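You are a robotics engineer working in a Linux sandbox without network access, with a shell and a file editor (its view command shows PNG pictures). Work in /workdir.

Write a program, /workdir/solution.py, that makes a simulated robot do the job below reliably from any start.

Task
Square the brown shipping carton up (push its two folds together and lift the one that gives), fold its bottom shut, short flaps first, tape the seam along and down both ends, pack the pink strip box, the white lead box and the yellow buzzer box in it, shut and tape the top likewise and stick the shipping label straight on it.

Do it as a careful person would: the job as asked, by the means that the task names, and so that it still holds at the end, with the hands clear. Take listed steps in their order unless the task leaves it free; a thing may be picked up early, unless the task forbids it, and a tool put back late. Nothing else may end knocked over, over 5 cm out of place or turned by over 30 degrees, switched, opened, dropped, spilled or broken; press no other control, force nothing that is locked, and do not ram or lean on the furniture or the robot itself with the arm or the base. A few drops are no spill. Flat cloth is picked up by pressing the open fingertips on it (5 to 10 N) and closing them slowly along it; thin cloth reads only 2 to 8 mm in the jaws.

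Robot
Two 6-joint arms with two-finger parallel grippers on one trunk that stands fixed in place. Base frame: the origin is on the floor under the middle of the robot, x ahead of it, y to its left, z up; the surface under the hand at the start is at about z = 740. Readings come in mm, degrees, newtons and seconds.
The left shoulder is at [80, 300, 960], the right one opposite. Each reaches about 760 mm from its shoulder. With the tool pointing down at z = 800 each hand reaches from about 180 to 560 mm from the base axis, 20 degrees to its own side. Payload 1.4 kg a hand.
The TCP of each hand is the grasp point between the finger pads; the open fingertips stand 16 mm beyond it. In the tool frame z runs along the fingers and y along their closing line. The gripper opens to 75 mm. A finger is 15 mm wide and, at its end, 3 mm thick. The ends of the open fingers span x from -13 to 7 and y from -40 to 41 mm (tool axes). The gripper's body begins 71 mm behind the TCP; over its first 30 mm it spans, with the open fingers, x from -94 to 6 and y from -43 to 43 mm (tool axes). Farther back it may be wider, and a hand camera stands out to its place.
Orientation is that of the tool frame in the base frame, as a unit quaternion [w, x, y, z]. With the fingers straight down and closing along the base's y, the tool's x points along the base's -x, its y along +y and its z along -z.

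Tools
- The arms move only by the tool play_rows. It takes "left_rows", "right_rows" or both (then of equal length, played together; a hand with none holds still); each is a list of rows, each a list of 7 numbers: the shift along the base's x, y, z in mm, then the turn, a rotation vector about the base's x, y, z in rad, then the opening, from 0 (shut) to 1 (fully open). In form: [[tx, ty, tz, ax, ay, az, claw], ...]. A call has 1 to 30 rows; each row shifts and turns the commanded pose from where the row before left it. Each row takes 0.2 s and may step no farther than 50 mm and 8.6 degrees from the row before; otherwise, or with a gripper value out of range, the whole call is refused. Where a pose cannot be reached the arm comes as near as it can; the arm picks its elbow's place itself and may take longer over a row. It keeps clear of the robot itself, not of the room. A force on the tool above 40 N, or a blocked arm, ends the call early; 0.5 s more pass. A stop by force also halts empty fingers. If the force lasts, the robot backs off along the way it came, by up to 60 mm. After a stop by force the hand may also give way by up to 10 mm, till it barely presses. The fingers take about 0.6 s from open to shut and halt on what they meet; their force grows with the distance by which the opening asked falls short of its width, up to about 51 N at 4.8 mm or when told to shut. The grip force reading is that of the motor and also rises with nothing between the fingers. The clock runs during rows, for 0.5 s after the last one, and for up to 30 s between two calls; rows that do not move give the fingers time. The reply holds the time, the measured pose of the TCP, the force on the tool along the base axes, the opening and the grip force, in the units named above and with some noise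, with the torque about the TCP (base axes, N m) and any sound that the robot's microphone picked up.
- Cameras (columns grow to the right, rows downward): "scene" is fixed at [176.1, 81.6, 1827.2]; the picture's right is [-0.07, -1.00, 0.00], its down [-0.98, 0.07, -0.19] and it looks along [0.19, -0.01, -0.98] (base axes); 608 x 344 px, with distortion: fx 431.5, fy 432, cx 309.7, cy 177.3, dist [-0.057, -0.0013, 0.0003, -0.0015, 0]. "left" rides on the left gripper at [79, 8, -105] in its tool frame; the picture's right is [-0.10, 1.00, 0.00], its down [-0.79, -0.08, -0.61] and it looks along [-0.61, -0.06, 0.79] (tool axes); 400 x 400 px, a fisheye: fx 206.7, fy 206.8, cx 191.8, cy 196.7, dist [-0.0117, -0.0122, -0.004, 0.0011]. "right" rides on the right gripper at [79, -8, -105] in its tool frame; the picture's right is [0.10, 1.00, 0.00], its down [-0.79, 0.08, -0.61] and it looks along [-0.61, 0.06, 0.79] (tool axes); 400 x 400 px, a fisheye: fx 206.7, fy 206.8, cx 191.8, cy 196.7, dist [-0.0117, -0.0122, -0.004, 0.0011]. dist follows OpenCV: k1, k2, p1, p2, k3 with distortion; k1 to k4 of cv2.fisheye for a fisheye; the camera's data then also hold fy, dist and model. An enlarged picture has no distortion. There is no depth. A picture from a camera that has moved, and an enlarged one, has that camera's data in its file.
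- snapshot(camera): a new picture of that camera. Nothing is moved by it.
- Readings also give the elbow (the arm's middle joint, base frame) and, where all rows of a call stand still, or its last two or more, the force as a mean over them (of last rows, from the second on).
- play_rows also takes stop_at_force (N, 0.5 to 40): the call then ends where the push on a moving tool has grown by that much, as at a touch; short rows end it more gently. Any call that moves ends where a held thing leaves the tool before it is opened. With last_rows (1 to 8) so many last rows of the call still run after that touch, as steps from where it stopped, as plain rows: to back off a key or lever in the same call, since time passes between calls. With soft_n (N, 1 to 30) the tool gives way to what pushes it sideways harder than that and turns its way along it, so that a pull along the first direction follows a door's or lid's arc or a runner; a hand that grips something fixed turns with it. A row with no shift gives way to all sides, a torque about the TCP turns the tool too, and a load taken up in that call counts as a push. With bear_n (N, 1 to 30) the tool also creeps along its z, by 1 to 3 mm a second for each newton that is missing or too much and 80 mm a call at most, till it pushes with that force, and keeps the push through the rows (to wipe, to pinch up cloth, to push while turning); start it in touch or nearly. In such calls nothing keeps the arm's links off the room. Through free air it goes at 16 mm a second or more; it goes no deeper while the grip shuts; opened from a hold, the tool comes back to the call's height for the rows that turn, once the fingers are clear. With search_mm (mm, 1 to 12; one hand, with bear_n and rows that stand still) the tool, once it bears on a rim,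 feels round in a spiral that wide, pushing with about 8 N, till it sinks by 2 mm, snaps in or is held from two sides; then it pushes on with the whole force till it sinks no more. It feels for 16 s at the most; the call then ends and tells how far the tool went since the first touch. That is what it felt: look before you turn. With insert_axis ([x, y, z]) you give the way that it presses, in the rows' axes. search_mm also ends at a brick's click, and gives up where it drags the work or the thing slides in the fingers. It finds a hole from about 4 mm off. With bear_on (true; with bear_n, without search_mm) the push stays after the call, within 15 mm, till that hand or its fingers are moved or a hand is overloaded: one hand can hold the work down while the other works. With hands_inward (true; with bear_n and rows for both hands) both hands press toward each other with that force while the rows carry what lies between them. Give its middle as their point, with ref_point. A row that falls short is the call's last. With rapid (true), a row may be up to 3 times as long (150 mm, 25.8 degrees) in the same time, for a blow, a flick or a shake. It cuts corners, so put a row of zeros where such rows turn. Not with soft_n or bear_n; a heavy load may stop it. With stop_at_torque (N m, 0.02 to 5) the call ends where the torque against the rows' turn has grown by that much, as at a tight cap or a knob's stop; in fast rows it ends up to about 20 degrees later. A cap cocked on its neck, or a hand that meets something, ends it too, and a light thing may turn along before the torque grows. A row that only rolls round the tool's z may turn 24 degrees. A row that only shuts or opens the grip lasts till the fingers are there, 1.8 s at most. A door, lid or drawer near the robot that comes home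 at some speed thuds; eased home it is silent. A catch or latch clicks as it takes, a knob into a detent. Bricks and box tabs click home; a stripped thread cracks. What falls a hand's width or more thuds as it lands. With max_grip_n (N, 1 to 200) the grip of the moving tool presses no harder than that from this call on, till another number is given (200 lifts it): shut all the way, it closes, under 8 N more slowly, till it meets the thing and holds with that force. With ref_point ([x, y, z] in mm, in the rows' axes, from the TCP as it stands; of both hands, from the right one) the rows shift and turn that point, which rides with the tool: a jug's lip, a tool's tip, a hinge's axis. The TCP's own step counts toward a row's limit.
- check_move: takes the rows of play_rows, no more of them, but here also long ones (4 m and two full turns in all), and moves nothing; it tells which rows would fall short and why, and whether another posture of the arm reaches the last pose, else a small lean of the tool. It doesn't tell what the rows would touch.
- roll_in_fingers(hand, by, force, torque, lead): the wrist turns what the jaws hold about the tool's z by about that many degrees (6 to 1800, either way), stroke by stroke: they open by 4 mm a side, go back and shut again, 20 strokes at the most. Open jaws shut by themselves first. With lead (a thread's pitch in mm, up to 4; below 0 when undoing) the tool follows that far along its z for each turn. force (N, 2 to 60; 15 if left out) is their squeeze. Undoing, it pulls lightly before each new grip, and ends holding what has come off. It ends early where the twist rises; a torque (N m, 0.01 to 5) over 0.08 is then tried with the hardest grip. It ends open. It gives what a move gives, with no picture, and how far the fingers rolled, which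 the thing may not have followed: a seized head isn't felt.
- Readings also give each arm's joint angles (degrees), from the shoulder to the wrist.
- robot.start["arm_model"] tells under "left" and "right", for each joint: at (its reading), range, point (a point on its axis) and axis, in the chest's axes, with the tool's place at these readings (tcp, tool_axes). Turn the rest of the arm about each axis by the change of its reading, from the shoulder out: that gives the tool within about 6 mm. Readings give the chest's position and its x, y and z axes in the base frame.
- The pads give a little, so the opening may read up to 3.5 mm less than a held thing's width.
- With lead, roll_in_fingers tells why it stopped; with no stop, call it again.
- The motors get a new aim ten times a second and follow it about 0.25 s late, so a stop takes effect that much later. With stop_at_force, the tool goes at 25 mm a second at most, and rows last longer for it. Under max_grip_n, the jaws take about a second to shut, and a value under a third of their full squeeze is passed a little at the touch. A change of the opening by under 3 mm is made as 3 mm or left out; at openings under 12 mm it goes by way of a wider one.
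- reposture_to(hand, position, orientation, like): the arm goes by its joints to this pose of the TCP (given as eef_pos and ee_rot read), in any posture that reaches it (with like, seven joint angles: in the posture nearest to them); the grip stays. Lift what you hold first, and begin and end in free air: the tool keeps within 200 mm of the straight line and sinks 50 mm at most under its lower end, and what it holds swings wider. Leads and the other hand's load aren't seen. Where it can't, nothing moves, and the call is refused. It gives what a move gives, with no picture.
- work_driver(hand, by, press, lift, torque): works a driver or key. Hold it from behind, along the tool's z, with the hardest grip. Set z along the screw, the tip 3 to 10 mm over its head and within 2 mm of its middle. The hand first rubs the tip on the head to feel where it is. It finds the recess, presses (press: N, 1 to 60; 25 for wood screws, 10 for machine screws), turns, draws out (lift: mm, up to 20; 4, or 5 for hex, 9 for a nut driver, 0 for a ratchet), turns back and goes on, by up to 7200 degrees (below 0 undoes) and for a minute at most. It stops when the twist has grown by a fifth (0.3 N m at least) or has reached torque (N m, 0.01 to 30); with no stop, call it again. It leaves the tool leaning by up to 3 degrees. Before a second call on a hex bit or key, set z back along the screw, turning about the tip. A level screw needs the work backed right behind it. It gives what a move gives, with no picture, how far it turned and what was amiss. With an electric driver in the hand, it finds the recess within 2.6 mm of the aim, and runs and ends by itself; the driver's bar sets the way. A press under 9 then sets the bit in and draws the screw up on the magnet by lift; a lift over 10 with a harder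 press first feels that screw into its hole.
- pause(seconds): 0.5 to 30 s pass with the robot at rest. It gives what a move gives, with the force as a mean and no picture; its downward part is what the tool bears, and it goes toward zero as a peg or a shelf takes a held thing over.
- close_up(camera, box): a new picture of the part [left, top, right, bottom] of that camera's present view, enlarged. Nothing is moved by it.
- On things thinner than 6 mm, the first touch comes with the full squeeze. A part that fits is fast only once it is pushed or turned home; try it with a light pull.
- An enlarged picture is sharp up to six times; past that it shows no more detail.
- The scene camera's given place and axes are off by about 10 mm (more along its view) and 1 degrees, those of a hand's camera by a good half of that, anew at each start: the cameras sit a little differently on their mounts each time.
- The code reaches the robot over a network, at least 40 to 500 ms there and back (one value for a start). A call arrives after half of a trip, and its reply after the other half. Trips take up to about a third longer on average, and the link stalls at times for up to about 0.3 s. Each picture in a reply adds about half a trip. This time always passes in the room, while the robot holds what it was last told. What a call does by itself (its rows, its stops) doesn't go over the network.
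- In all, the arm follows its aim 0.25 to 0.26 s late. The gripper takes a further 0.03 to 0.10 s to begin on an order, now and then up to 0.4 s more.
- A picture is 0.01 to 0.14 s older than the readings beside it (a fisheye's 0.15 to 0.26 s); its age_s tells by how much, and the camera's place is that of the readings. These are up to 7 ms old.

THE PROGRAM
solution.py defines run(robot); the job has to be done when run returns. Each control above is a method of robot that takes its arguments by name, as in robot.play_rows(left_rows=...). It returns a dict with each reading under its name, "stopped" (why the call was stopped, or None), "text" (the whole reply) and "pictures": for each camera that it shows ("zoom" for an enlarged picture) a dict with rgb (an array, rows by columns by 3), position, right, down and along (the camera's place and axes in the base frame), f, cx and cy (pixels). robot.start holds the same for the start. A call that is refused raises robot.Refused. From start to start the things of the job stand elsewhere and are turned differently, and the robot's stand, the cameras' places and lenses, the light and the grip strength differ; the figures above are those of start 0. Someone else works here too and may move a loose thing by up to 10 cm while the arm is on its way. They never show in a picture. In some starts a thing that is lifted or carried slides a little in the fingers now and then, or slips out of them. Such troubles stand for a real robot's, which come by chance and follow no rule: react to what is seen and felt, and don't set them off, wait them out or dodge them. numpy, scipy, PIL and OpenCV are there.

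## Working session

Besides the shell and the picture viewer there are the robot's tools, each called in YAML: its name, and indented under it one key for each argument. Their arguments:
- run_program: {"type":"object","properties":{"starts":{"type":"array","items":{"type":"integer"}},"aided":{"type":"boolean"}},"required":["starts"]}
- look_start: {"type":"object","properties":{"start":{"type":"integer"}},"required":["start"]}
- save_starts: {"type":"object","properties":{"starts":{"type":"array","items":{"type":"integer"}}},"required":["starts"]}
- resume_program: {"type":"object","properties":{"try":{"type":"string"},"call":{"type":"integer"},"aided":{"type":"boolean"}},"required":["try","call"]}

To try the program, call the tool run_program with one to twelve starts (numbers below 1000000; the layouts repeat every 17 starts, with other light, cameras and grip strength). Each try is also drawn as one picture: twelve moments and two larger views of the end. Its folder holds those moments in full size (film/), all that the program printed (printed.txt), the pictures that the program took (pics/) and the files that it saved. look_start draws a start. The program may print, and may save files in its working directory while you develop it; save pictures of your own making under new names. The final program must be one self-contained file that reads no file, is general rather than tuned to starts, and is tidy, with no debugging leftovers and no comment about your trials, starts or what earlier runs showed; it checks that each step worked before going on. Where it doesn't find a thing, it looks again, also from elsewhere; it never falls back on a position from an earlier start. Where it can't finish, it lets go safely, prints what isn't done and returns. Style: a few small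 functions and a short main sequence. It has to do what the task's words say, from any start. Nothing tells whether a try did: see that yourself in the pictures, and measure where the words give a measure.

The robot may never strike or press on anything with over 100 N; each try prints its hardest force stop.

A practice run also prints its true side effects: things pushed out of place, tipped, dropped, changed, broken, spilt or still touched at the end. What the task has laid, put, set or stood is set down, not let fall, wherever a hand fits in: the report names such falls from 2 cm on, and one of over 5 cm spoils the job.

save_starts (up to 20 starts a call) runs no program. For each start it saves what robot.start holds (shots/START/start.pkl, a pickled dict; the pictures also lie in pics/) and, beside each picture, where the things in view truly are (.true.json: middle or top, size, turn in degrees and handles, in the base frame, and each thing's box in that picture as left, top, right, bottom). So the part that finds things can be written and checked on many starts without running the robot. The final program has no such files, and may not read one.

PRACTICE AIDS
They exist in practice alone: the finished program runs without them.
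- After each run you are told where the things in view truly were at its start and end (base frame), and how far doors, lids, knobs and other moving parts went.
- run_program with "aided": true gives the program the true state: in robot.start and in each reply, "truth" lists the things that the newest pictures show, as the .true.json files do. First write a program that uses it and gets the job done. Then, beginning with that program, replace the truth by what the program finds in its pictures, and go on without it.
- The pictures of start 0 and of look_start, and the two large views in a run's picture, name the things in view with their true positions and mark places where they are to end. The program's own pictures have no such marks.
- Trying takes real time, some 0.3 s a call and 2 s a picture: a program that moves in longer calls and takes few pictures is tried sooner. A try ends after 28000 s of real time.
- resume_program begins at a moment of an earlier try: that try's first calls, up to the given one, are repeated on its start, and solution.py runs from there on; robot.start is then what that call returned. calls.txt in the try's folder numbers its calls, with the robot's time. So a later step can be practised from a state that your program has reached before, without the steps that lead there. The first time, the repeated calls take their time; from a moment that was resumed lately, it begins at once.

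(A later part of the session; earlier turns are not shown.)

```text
start 4215: the program ran to its end; ended at 1340 s after 1195 calls; force stops 0; side effects: none; picture: runs/158_start4215/film.png
truly, at the start (base frame, mm): pink strip box middle [240.0, 113.0, 758.0], turned -9.0 degrees; brown shipping carton inside top [403.0, -188.0, 818.0], turned -177.0 degrees; white lead box middle [399.0, 237.0, 759.0], turned 1.0 degrees; yellow buzzer box middle [512.0, 153.0, 757.0], turned 44.0 degrees; shipping label middle [455.0, -450.0, 815.0], turned -90.0 degrees; brown shipping carton back wall middle [255.0, -240.0, 751.0], turned to 178.0 degrees (shut 90.0, open 0.0); brown shipping carton back top flap middle [259.0, -329.0, 751.0], turned to 0.0 degrees (shut 90.0, open 0.0); brown shipping carton back bottom flap middle [251.0, -151.0, 751.0], turned to 0.0 degrees (shut 90.0, open 0.0); brown shipping carton left wall middle [440.0, -231.0, 748.0], turned to 2.0 degrees (shut 90.0, open 0.0); brown shipping carton right bottom flap middle [216.0, -157.0, 744.0], turned to -0.0 degrees (shut 90.0, open 0.0); brown shipping carton front top flap middle [409.0, -322.0, 742.0], turned to 0.0 degrees (shut 90.0, open 0.0); brown shipping carton front bottom flap middle [401.0, -144.0, 742.0], turned to 0.0 degrees (shut 90.0, open 0.0); brown shipping carton left top flap middle [444.0, -316.0, 748.0], turned to 0.0 degrees (shut 90.0, open 0.0); brown shipping carton left bottom flap middle [436.0, -147.0, 748.0], turned to 0.0 degrees (shut 90.0, open 0.0); label feeder middle [481.0, -450.0, 777.0], turned -90.0 degrees; red tape gun middle [344.0, -576.0, 769.0], turned 10.0 degrees
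truly, at the end (base frame, mm): brown shipping carton middle [494.0, -26.0, 792.0], turned -94.0 degrees; shipping label middle [455.0, -450.0, 815.0], turned -90.0 degrees; label feeder middle [481.0, -450.0, 777.0], turned -90.0 degrees; red tape gun middle [344.0, -575.0, 769.0], turned 9.0 degrees; brown shipping carton right top flap middle [411.0, -97.0, 839.0], turned to 89.9 degrees (shut 90.0, open 0.0); brown shipping carton right wall middle [409.0, -135.0, 792.0], turned to 87.5 degrees (shut 90.0, open 0.0); brown shipping carton left top flap middle [425.0, 50.0, 839.0], turned to 89.9 degrees (shut 90.0, open 0.0); brown shipping carton left wall middle [426.0, 88.0, 792.0], turned to 87.5 degrees (shut 90.0, open 0.0); brown shipping carton back top flap middle [379.0, -24.0, 843.0], turned to 90.0 degrees (shut 90.0, open 0.0); brown shipping carton back wall middle [341.0, -21.0, 792.0], turned to 92.5 degrees (shut 90.0, open 0.0); brown shipping carton front top flap middle [456.0, -23.0, 843.0], turned to 90.2 degrees (shut 90.0, open 0.0)
truly, parts that move: brown shipping carton back wall turns from 90 (shut) to 0 (open) degrees: 178 at the start, 59.7 to 178 on the way, 92.5 at the end; brown shipping carton back top flap turns from 90 (shut) to 0 (open) degrees: 0 at the start, -1.4 to 90.3 on the way, 90 at the end; brown shipping carton back bottom flap turns from 90 (shut) to 0 (open) degrees: 0 at the start, -7.1 to 90.3 on the way, 90 at the end; brown shipping carton left wall turns from 90 (shut) to 0 (open) degrees: 2 at the start, 2 to 120.3 on the way, 87.5 at the end; brown shipping carton right bottom flap turns from 90 (shut) to 0 (open) degrees: -0 at the start, -0 to 125.3 on the way, 89.7 at the end; brown shipping carton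 front top flap turns from 90 (shut) to 0 (open) degrees: 0 at the start, -7.4 to 90.3 on the way, 90.2 at the end; brown shipping carton front bottom flap turns from 90 (shut) to 0 (open) degrees: 0 at the start, -1.5 to 90.3 on the way, 90 at the end; brown shipping carton left top flap turns from 90 (shut) to 0 (open) degrees: 0 at the start, -1.5 to 127.2 on the way, 89.9 at the end
Stopped, as the right hand cannot reach its place. Not done: sticking the label on, drawing the hands back.

start 4216: the program ran to its end; ended at 1285 s after 1137 calls; force stops 0; side effects: none; picture: runs/158_start4216/film.png
truly, at the start (base frame, mm): pink strip box middle [420.0, 270.0, 758.0], turned 171.0 degrees; brown shipping carton inside top [348.0, 84.0, 818.0], turned -87.0 degrees; white lead box middle [317.0, 406.0, 759.0], turned -175.0 degrees; yellow buzzer box middle [477.0, 471.0, 757.0], turned 65.0 degrees; shipping label middle [613.0, -229.0, 815.0], turned -101.0 degrees; brown shipping carton back bottom flap middle [311.0, -68.0, 751.0], turned to 0.0 degrees (shut 90.0, open 0.0); brown shipping carton front bottom flap middle [303.0, 81.0, 742.0], turned to 0.0 degrees (shut 90.0, open 0.0); brown shipping carton left bottom flap middle [306.0, 117.0, 748.0], turned to 0.0 degrees (shut 90.0, open 0.0); brown shipping carton back wall middle [400.0, -64.0, 751.0], turned to 178.0 degrees (shut 90.0, open 0.0); brown shipping carton left wall middle [390.0, 121.0, 748.0], turned to 2.0 degrees (shut 90.0, open 0.0); brown shipping carton back top flap middle [489.0, -59.0, 751.0], turned to 0.0 degrees (shut 90.0, open 0.0); brown shipping carton front top flap middle [481.0, 91.0, 742.0], turned to 0.0 degrees (shut 90.0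, open 0.0); brown shipping carton left top flap middle [475.0, 126.0, 748.0], turned to 0.0 degrees (shut 90.0, open 0.0)
truly, at the end (base frame, mm): brown shipping carton middle [479.0, 36.0, 792.0], turned -87.0 degrees; shipping label middle [371.0, 29.0, 845.0], turned 2.0 degrees; brown shipping carton left top flap middle [401.0, 103.0, 839.0], turned to 89.7 degrees (shut 90.0, open 0.0); brown shipping carton left wall middle [397.0, 141.0, 792.0], turned to 87.5 degrees (shut 90.0, open 0.0); brown shipping carton right top flap middle [405.0, -44.0, 839.0], turned to 89.7 degrees (shut 90.0, open 0.0); brown shipping carton right wall middle [408.0, -82.0, 792.0], turned to 87.5 degrees (shut 90.0, open 0.0); red tape gun middle [545.0, -393.0, 769.0], turned -11.0 degrees; brown shipping carton back top flap middle [364.0, 24.0, 843.0], turned to 90.0 degrees (shut 90.0, open 0.0); brown shipping carton front top flap middle [441.0, 34.0, 843.0], turned to 90.0 degrees (shut 90.0, open 0.0); brown shipping carton back wall middle [326.0, 22.0, 792.0], turned to 92.5 degrees (shut 90.0, open 0.0); label feeder middle [638.0, -234.0, 777.0], turned -101.0 degrees
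truly, parts that move: brown shipping carton back bottom flap turns from 90 (shut) to 0 (open) degrees: 0 at the start, -7.1 to 90.3 on the way, 90 at the end; brown shipping carton front bottom flap turns from 90 (shut) to 0 (open) degrees: 0 at the start, -1.5 to 90.3 on the way, 90 at the end; brown shipping carton left bottom flap turns from 90 (shut) to 0 (open) degrees: 0 at the start, 0 to 118.9 on the way, 89.7 at the end; brown shipping carton back wall turns from 90 (shut) to 0 (open) degrees: 178 at the start, 61.2 to 178 on the way, 92.5 at the end; brown shipping carton left wall turns from 90 (shut) to 0 (open) degrees: 2 at the start, 2 to 118.8 on the way, 87.5 at the end; brown shipping carton back top flap turns from 90 (shut) to 0 (open) degrees: 0 at the start, -2.1 to 90.3 on the way, 90 at the end; brown shipping carton front top flap turns from 90 (shut) to 0 (open) degrees: 0 at the start, -7.5 to 90.3 on the way, 90 at the end; brown shipping carton left top flap turns from 90 (shut) to 0 (open) degrees: 0 at the start, -2.2 to 127 on the way, 89.7 at the end

start 4217: the program ran to its end; ended at 1323 s after 1164 calls; force stops 0; side effects: none; picture: runs/158_start4217/film.png
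truly, at the start (base frame, mm): brown shipping carton middle [414.0, 28.0, 742.0], turned -85.0 degrees; pink strip box middle [407.0, 228.0, 758.0], turned -69.0 degrees; brown shipping carton inside top [370.0, 24.0, 818.0], turned -85.0 degrees; white lead box middle [397.0, 392.0, 759.0], turned -108.0 degrees; yellow buzzer box middle [522.0, 283.0, 757.0], turned -89.0 degrees; shipping label middle [536.0, -283.0, 815.0], turned -85.0 degrees; brown shipping carton back bottom flap middle [338.0, -129.0, 751.0], turned to 0.0 degrees (shut 90.0, open 0.0); brown shipping carton front bottom flap middle [326.0, 21.0, 742.0], turned to 0.0 degrees (shut 90.0, open 0.0); brown shipping carton left bottom flap middle [327.0, 56.0, 748.0], turned to 0.0 degrees (shut 90.0, open 0.0); brown shipping carton left wall middle [412.0, 63.0, 748.0], turned to 2.0 degrees (shut 90.0, open 0.0); brown shipping carton back wall middle [426.0, -122.0, 751.0], turned to 178.0 degrees (shut 90.0, open 0.0); brown shipping carton left top flap middle [496.0, 69.0, 748.0], turned to 0.0 degrees (shut 90.0, open 0.0); brown shipping carton front top flap middle [503.0, 35.0, 742.0], turned to 0.0 degrees (shut 90.0, open 0.0); brown shipping carton back top flap middle [515.0, -115.0, 751.0], turned to 0.0 degrees (shut 90.0, open 0.0); label feeder middle [562.0, -281.0, 777.0], turned -85.0 degrees
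truly, at the end (base frame, mm): brown shipping carton middle [498.0, 5.0, 792.0], turned -88.0 degrees; shipping label middle [396.0, -1.0, 845.0], turned 1.0 degrees; brown shipping carton right top flap middle [422.0, -75.0, 839.0], turned to 89.7 degrees (shut 90.0, open 0.0); brown shipping carton right wall middle [425.0, -113.0, 792.0], turned to 87.4 degrees (shut 90.0, open 0.0); brown shipping carton left top flap middle [420.0, 72.0, 839.0], turned to 89.7 degrees (shut 90.0, open 0.0); brown shipping carton left wall middle [417.0, 110.0, 792.0], turned to 87.4 degrees (shut 90.0, open 0.0); label feeder middle [562.0, -281.0, 777.0], turned -85.0 degrees; red tape gun middle [537.0, -469.0, 769.0], turned -1.0 degrees; brown shipping carton back top flap middle [383.0, -6.0, 843.0], turned to 90.0 degrees (shut 90.0, open 0.0); brown shipping carton back wall middle [345.0, -7.0, 792.0], turned to 92.6 degrees (shut 90.0, open 0.0); brown shipping carton front top flap middle [460.0, 3.0, 843.0], turned to 90.0 degrees (shut 90.0, open 0.0)
truly, parts that move: brown shipping carton back bottom flap turns from 90 (shut) to 0 (open) degrees: 0 at the start, -6.9 to 90.3 on the way, 90 at the end; brown shipping carton front bottom flap turns from 90 (shut) to 0 (open) degrees: 0 at the start, -1.8 to 90.3 on the way, 90 at the end; brown shipping carton left bottom flap turns from 90 (shut) to 0 (open) degrees: 0 at the start, 0 to 112.4 on the way, 89.7 at the end; brown shipping carton left wall turns from 90 (shut) to 0 (open) degrees: 2 at the start, 2 to 120.6 on the way, 87.4 at the end; brown shipping carton back wall turns from 90 (shut) to 0 (open) degrees: 178 at the start, 59.4 to 178 on the way, 92.6 at the end; brown shipping carton left top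 flap turns from 90 (shut) to 0 (open) degrees: 0 at the start, -1.2 to 124.6 on the way, 89.7 at the end; brown shipping carton front top flap turns from 90 (shut) to 0 (open) degrees: 0 at the start, -7.2 to 90.3 on the way, 90 at the end; brown shipping carton back top flap turns from 90 (shut) to 0 (open) degrees: 0 at the start, -1.2 to 90.3 on the way, 90 at the end

start 4218: the program ran to its end; ended at 1908 s after 1241 calls; force stops 0; side effects: none; picture: runs/158_start4218/film.png
truly, at the start (base frame, mm): pink strip box middle [428.0, 278.0, 758.0], turned 28.0 degrees; brown shipping carton inside top [414.0, -21.0, 818.0], turned -72.0 degrees; white lead box middle [602.0, 291.0, 759.0], turned 30.0 degrees; yellow buzzer box middle [696.0, 48.0, 757.0], turned 9.0 degrees; shipping label middle [652.0, -299.0, 815.0], turned -115.0 degrees; brown shipping carton front bottom flap middle [372.0, -35.0, 742.0], turned to 0.0 degrees (shut 90.0, open 0.0); brown shipping carton back bottom flap middle [418.0, -178.0, 751.0], turned to 0.0 degrees (shut 90.0, open 0.0); brown shipping carton left bottom flap middle [365.0, 0.0, 748.0], turned to 0.0 degrees (shut 90.0, open 0.0); brown shipping carton back wall middle [502.0, -150.0, 751.0], turned to 178.0 degrees (shut 90.0, open 0.0); brown shipping carton left wall middle [446.0, 26.0, 748.0], turned to 2.0 degrees (shut 90.0, open 0.0); brown shipping carton front top flap middle [541.0, 19.0, 742.0], turned to 0.0 degrees (shut 90.0, open 0.0); brown shipping carton left top flap middle [527.0, 52.0, 748.0], turned to 0.0 degrees (shut 90.0, open 0.0); brown shipping carton back top flap middle [587.0, -123.0, 751.0], turned to 0.0 degrees (shut 90.0, open 0.0)
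truly, at the end (base frame, mm): brown shipping carton middle [505.0, -18.0, 792.0], turned -92.0 degrees; shipping label middle [400.0, -11.0, 845.0], turned -1.0 degrees; brown shipping carton right top flap middle [424.0, -93.0, 839.0], turned to 89.7 degrees (shut 90.0, open 0.0); brown shipping carton right wall middle [424.0, -131.0, 792.0], turned to 87.4 degrees (shut 90.0, open 0.0); brown shipping carton left top flap middle [432.0, 55.0, 839.0], turned to 89.7 degrees (shut 90.0, open 0.0); brown shipping carton left wall middle [431.0, 93.0, 792.0], turned to 87.4 degrees (shut 90.0, open 0.0); brown shipping carton back top flap middle [389.0, -21.0, 843.0], turned to 89.9 degrees (shut 90.0, open 0.0); brown shipping carton back wall middle [351.0, -20.0, 792.0], turned to 92.6 degrees (shut 90.0, open 0.0); brown shipping carton front top flap middle [467.0, -17.0, 843.0], turned to 90.0 degrees (shut 90.0, open 0.0)
truly, parts that move: brown shipping carton front bottom flap turns from 90 (shut) to 0 (open) degrees: 0 at the start, -1.5 to 90.3 on the way, 90 at the end; brown shipping carton back bottom flap turns from 90 (shut) to 0 (open) degrees: 0 at the start, -3.9 to 90.3 on the way, 90 at the end; brown shipping carton left bottom flap turns from 90 (shut) to 0 (open) degrees: 0 at the start, 0 to 122.6 on the way, 89.7 at the end; brown shipping carton back wall turns from 90 (shut) to 0 (open) degrees: 178 at the start, 55.4 to 178 on the way, 92.6 at the end; brown shipping carton left wall turns from 90 (shut) to 0 (open) degrees: 2 at the start, 2 to 124.6 on the way, 87.4 at the end; brown shipping carton front top flap turns from 90 (shut) to 0 (open) degrees: 0 at the start, -6.9 to 90.3 on the way, 90 at the end; brown shipping carton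 left top flap turns from 90 (shut) to 0 (open) degrees: 0 at the start, -1.4 to 124.7 on the way, 89.7 at the end; brown shipping carton back top flap turns from 90 (shut) to 0 (open) degrees: 0 at the start, -2.1 to 90.3 on the way, 89.9 at the end

start 4219: the program ran to its end; ended at 1656 s after 1259 calls; force stops 0; side effects: none; picture: runs/158_start4219/film.png
truly, at the start (base frame, mm): brown shipping carton middle [473.0, 3.0, 742.0], turned -68.0 degrees; pink strip box middle [478.0, 205.0, 758.0], turned -170.0 degrees; brown shipping carton inside top [432.0, -14.0, 818.0], turned -68.0 degrees; white lead box middle [465.0, 385.0, 759.0], turned 92.0 degrees; yellow buzzer box middle [602.0, 216.0, 757.0], turned -68.0 degrees; shipping label middle [712.0, -279.0, 815.0], turned -95.0 degrees; brown shipping carton front bottom flap middle [391.0, -31.0, 742.0], turned to 0.0 degrees (shut 90.0, open 0.0); brown shipping carton back bottom flap middle [449.0, -169.0, 751.0], turned to 0.0 degrees (shut 90.0, open 0.0); brown shipping carton left bottom flap middle [381.0, 3.0, 748.0], turned to 0.0 degrees (shut 90.0, open 0.0); brown shipping carton back wall middle [531.0, -135.0, 751.0], turned to 178.0 degrees (shut 90.0, open 0.0); brown shipping carton left wall middle [460.0, 36.0, 748.0], turned to 2.0 degrees (shut 90.0, open 0.0); brown shipping carton left top flap middle [538.0, 68.0, 748.0], turned to 0.0 degrees (shut 90.0, open 0.0); brown shipping carton front top flap middle [555.0, 37.0, 742.0], turned to 0.0 degrees (shut 90.0, open 0.0); brown shipping carton back top flap middle [613.0, -101.0, 751.0], turned to 0.0 degrees (shut 90.0, open 0.0)
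truly, at the end (base frame, mm): brown shipping carton middle [506.0, 13.0, 792.0], turned -86.0 degrees; shipping label middle [399.0, 1.0, 845.0], turned 3.0 degrees; brown shipping carton right top flap middle [433.0, -69.0, 839.0], turned to 89.7 degrees (shut 90.0, open 0.0); brown shipping carton right wall middle [437.0, -107.0, 792.0], turned to 87.4 degrees (shut 90.0, open 0.0); brown shipping carton left top flap middle [426.0, 79.0, 839.0], turned to 89.7 degrees (shut 90.0, open 0.0); brown shipping carton left wall middle [421.0, 117.0, 792.0], turned to 87.4 degrees (shut 90.0, open 0.0); red tape gun middle [545.0, -464.0, 769.0], turned 10.0 degrees; brown shipping carton back top flap middle [391.0, -1.0, 843.0], turned to 90.0 degrees (shut 90.0, open 0.0); brown shipping carton back wall middle [353.0, -4.0, 792.0], turned to 92.6 degrees (shut 90.0, open 0.0); brown shipping carton front top flap middle [467.0, 11.0, 843.0], turned to 90.0 degrees (shut 90.0, open 0.0)
truly, parts that move: brown shipping carton front bottom flap turns from 90 (shut) to 0 (open) degrees: 0 at the start, -1.6 to 90.3 on the way, 90 at the end; brown shipping carton back bottom flap turns from 90 (shut) to 0 (open) degrees: 0 at the start, -7.2 to 90.3 on the way, 90 at the end; brown shipping carton left bottom flap turns from 90 (shut) to 0 (open) degrees: 0 at the start, 0 to 108.5 on the way, 89.7 at the end; brown shipping carton back wall turns from 90 (shut) to 0 (open) degrees: 178 at the start, 60.2 to 178 on the way, 92.6 at the end; brown shipping carton left wall turns from 90 (shut) to 0 (open) degrees: 2 at the start, 2 to 119.8 on the way, 87.4 at the end; brown shipping carton left top flap turns from 90 (shut) to 0 (open) degrees: 0 at the start,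 -0.9 to 123 on the way, 89.7 at the end; brown shipping carton front top flap turns from 90 (shut) to 0 (open) degrees: 0 at the start, -7.4 to 90.3 on the way, 90 at the end; brown shipping carton back top flap turns from 90 (shut) to 0 (open) degrees: 0 at the start, -2.5 to 90.3 on the way, 90 at the end

start 4220: the program ran to its end; ended at 1727 s after 1224 calls; force stops 0; side effects: none; picture: runs/158_start4220/film.png
truly, at the start (base frame, mm): pink strip box middle [332.0, 260.0, 758.0], turned -99.0 degrees; brown shipping carton inside top [307.0, -36.0, 818.0], turned -93.0 degrees; white lead box middle [472.0, 308.0, 759.0], turned -8.0 degrees; yellow buzzer box middle [512.0, 147.0, 757.0], turned 146.0 degrees; shipping label middle [500.0, -328.0, 815.0], turned -99.0 degrees; brown shipping carton back wall middle [343.0, -189.0, 751.0], turned to 178.0 degrees (shut 90.0, open 0.0); brown shipping carton back bottom flap middle [254.0, -184.0, 751.0], turned to 0.0 degrees (shut 90.0, open 0.0); brown shipping carton front bottom flap middle [263.0, -34.0, 742.0], turned to 0.0 degrees (shut 90.0, open 0.0); brown shipping carton left wall middle [354.0, -4.0, 748.0], turned to 2.0 degrees (shut 90.0, open 0.0); brown shipping carton left bottom flap middle [269.0, 1.0, 748.0], turned to 0.0 degrees (shut 90.0, open 0.0); brown shipping carton back top flap middle [432.0, -194.0, 751.0], turned to 0.0 degrees (shut 90.0, open 0.0); brown shipping carton front top flap middle [440.0, -44.0, 742.0], turned to 0.0 degrees (shut 90.0, open 0.0); brown shipping carton left top flap middle [438.0, -9.0, 748.0], turned to 0.0 degrees (shut 90.0, open 0.0); label feeder middle [525.0, -332.0, 777.0], turned -99.0 degrees
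truly, at the end (base frame, mm): brown shipping carton middle [491.0, 7.0, 792.0], turned -87.0 degrees; shipping label middle [387.0, 4.0, 845.0], turned 1.0 degrees; label feeder middle [525.0, -332.0, 777.0], turned -99.0 degrees; brown shipping carton right top flap middle [417.0, -74.0, 839.0], turned to 89.7 degrees (shut 90.0, open 0.0); brown shipping carton right wall middle [420.0, -112.0, 792.0], turned to 87.4 degrees (shut 90.0, open 0.0); brown shipping carton left top flap middle [413.0, 74.0, 839.0], turned to 89.7 degrees (shut 90.0, open 0.0); brown shipping carton left wall middle [409.0, 112.0, 792.0], turned to 87.4 degrees (shut 90.0, open 0.0); red tape gun middle [540.0, -469.0, 769.0], turned 4.0 degrees; brown shipping carton back top flap middle [376.0, -5.0, 843.0], turned to 90.0 degrees (shut 90.0, open 0.0); brown shipping carton back wall middle [338.0, -7.0, 792.0], turned to 92.6 degrees (shut 90.0, open 0.0); brown shipping carton front top flap middle [453.0, 5.0, 843.0], turned to 90.0 degrees (shut 90.0, open 0.0)
truly, parts that move: brown shipping carton back wall turns from 90 (shut) to 0 (open) degrees: 178 at the start, 61.1 to 178 on the way, 92.6 at the end; brown shipping carton back bottom flap turns from 90 (shut) to 0 (open) degrees: 0 at the start, -7.5 to 90.3 on the way, 90 at the end; brown shipping carton front bottom flap turns from 90 (shut) to 0 (open) degrees: 0 at the start, -1.5 to 90.3 on the way, 90 at the end; brown shipping carton left wall turns from 90 (shut) to 0 (open) degrees: 2 at the start, 2 to 118.9 on the way, 87.4 at the end; brown shipping carton left bottom flap turns from 90 (shut) to 0 (open) degrees: 0 at the start, 0 to 121.6 on the way, 89.7 at the end; brown shipping carton back top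 flap turns from 90 (shut) to 0 (open) degrees: 0 at the start, -1.4 to 90.3 on the way, 90 at the end; brown shipping carton front top flap turns from 90 (shut) to 0 (open) degrees: 0 at the start, -7.9 to 90.3 on the way, 90 at the end; brown shipping carton left top flap turns from 90 (shut) to 0 (open) degrees: 0 at the start, -2.7 to 125.7 on the way, 89.7 at the end
```

```bash
cd /workdir; cmp solution.py final_v4.py && echo same; f(){ ls $1/pics | grep png | sort -n | awk -F_ -v a=$2 -v b=$3 '$1>a && $1<b' | tr '\n' ' ' | sed 's/.png//g; s/_right/r/g; s/_left/l/g; s/_zoom/z/g; s/_scene/s/g'; echo; }; f runs/158_start4214 480 800; echo; f runs/158_start4215 1090 2000; tail -45 runs/158_start4215/calls.txt | awk '{print $1":"$2":"substr($4,1,5)}' | tr '\n' ' '
```

```text
same
483z 485l 486r 489z 491l 492r 501z 503l 504r 509z 511l 512r 520z 522l 523r 528z 530l 531r 534z 536l 537r 556z 558r 559z 560r 561z 562r 563z 565l 566z 567l 568z 569l 571z 573l 579z 581l 582r 585z 587l 588r 599z 601l 602r 607z 609l 610r 620z 622l 623r 638z 640l 641r 647z 649l 650r 657z 659l 660r 670z 672l 673r 676z 678r 699z 701r 704z 706r 722z 725l 731z 733l 736z 738r 744r 746r 748r 750r 752r 754r 756r 758r 760r 762r 764r 766r 771r 773r 775r 779r 781r 783r 785r 787r 789r 791r 793r 795r 797r 799r 

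1091r 1093r 1095r 1097r 1104r 1112z 1114r 1116z 1118l 1125z 1127l 1128r 1139z 1141l 1142r 1146z 1148l 1149r 1161z 1163l 1164r 1167z 1169l 1170r 1171z 1172l 1173r 1177z 1179r 1198z 1200r 1211z 1213l 1214r 1215z 1216r 1226z 1228l 1229r 1230z 1231r 1241z 1243l 1244r 1245z 1246r 
1151:1297.4:close 1152:1298.6:pause 1153:1298.7:snaps 1154:1298.8:snaps 1155:1300.4:close 1156:1300.5:snaps 1157:1302.5:play_ 1158:1303.3:play_ 1159:1304.2:play_ 1160:1305.8:play_ 1161:1306.8:play_ 1162:1308.1:play_ 1163:1308.9:play_ 1164:1310.5:play_ 1165:1311.7:play_ 1166:1311.8:close 1167:1312.9:pause 1168:1313.0:snaps 1169:1313.2:snaps 1170:1314.8:close 1171:1315.1:snaps 1172:1317.1:play_ 1173:1317.9:play_ 1174:1318.7:play_ 1175:1320.3:play_ 1176:1321.5:play_ 1177:1322.3:play_ 1178:1323.1:play_ 1179:1324.7:play_ 1180:1325.9:play_ 1181:1326.0:close 1182:1327.1:pause 1183:1327.2:snaps 1184:1327.3:snaps 1185:1328.9:close 1186:1329.0:snaps 1187:1331.0:play_ 1188:1331.8:play_ 1189:1332.6:play_ 1190:1334.2:play_ 1191:1335.2:play_ 1192:1336.5:play_ 1193:1337.3:play_ 1194:1339.0:play_ 1195:1340.2:play_ 
```

View /workdir/runs/158_start4214/film.png

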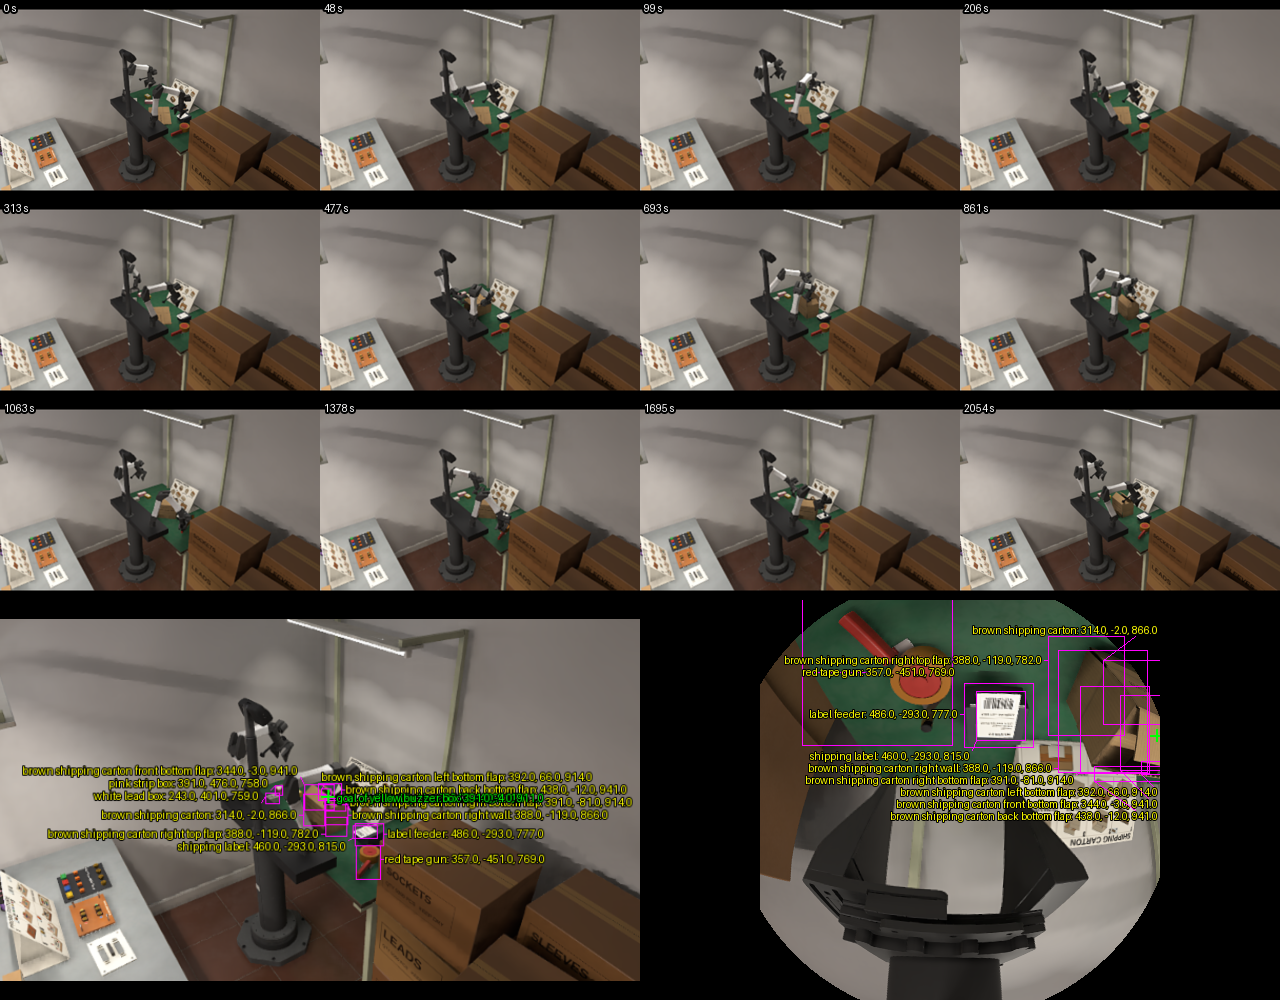

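```bash
cd /workdir; cmp solution.py final_v4.py && echo same; wc -l solution.py; ls -dt tries/* runs/* 2>/dev/null | head -5; ls
```

```text
same
2691 solution.py
runs/158_start4214
runs/158_start4218
runs/158_start4220
runs/158_start4219
runs/158_start4210
L.py
T.py
b.sh
ba.pkl
ba1.py
ba2.py
ba3.py
build.py
c1.py
c2.py
c3.py
cal3.py
cal4.py
calfit.py
calfit2.py
cand.pkl
ck.py
d.sh
dall.sh
des.py
des2.py
dry.py
dshow.sh
ev.sh
fin
fin_117
fin_119
fin_124
fin_126
fin_127
fin_140
fin_146
fin_pre125
fin_v3
fin_v4
final.py
final_v1.py
final_v2.py
final_v3.py
final_v4.py
fz.py
gh.py
gh2.py
gq.py
k1.py
k2.py
k3.py
k4.py
lat.py
lay.py
layouts.pkl
layouts.py
legs.py
lg.py
lg.sh
lib.py
lk.py
m.sh
m1.py
m2.py
m3.py
mont.py
mp.py
n1.py
n2.py
n3.py
n4.py
off.py
p_-.pkl
p_g.pkl
p_gB.pkl
p_gL.pkl
p_gb.pkl
p_gf.pkl
p_gs.pkl
pics
q1.py
q2.py
q3.py
runs
s1.py
s2.py
s3.py
s4.py
s5.py
s6.py
s7.py
s8.py
shots
show.sh
sm.py
solution.py
src
start0
strip.py
sub.py
t1.py
t10.py
t11.py
t12.py
t13.py
t14.py
t15.py
t16.py
t17.py
t18.py
t19.py
t2.py
t3.py
t4.py
t5.py
t6.py
t7.py
t8.py
t9.py
t_lab.py
t_lab2.py
tf.py
tp.py
tt.py
tv.py
v1.py
v2.py
v3.py
v4.py
v5.py
v6.py
w1.py
w2.py
w3.py
w4.py
w5.py
wrap.py
ws.sh
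```

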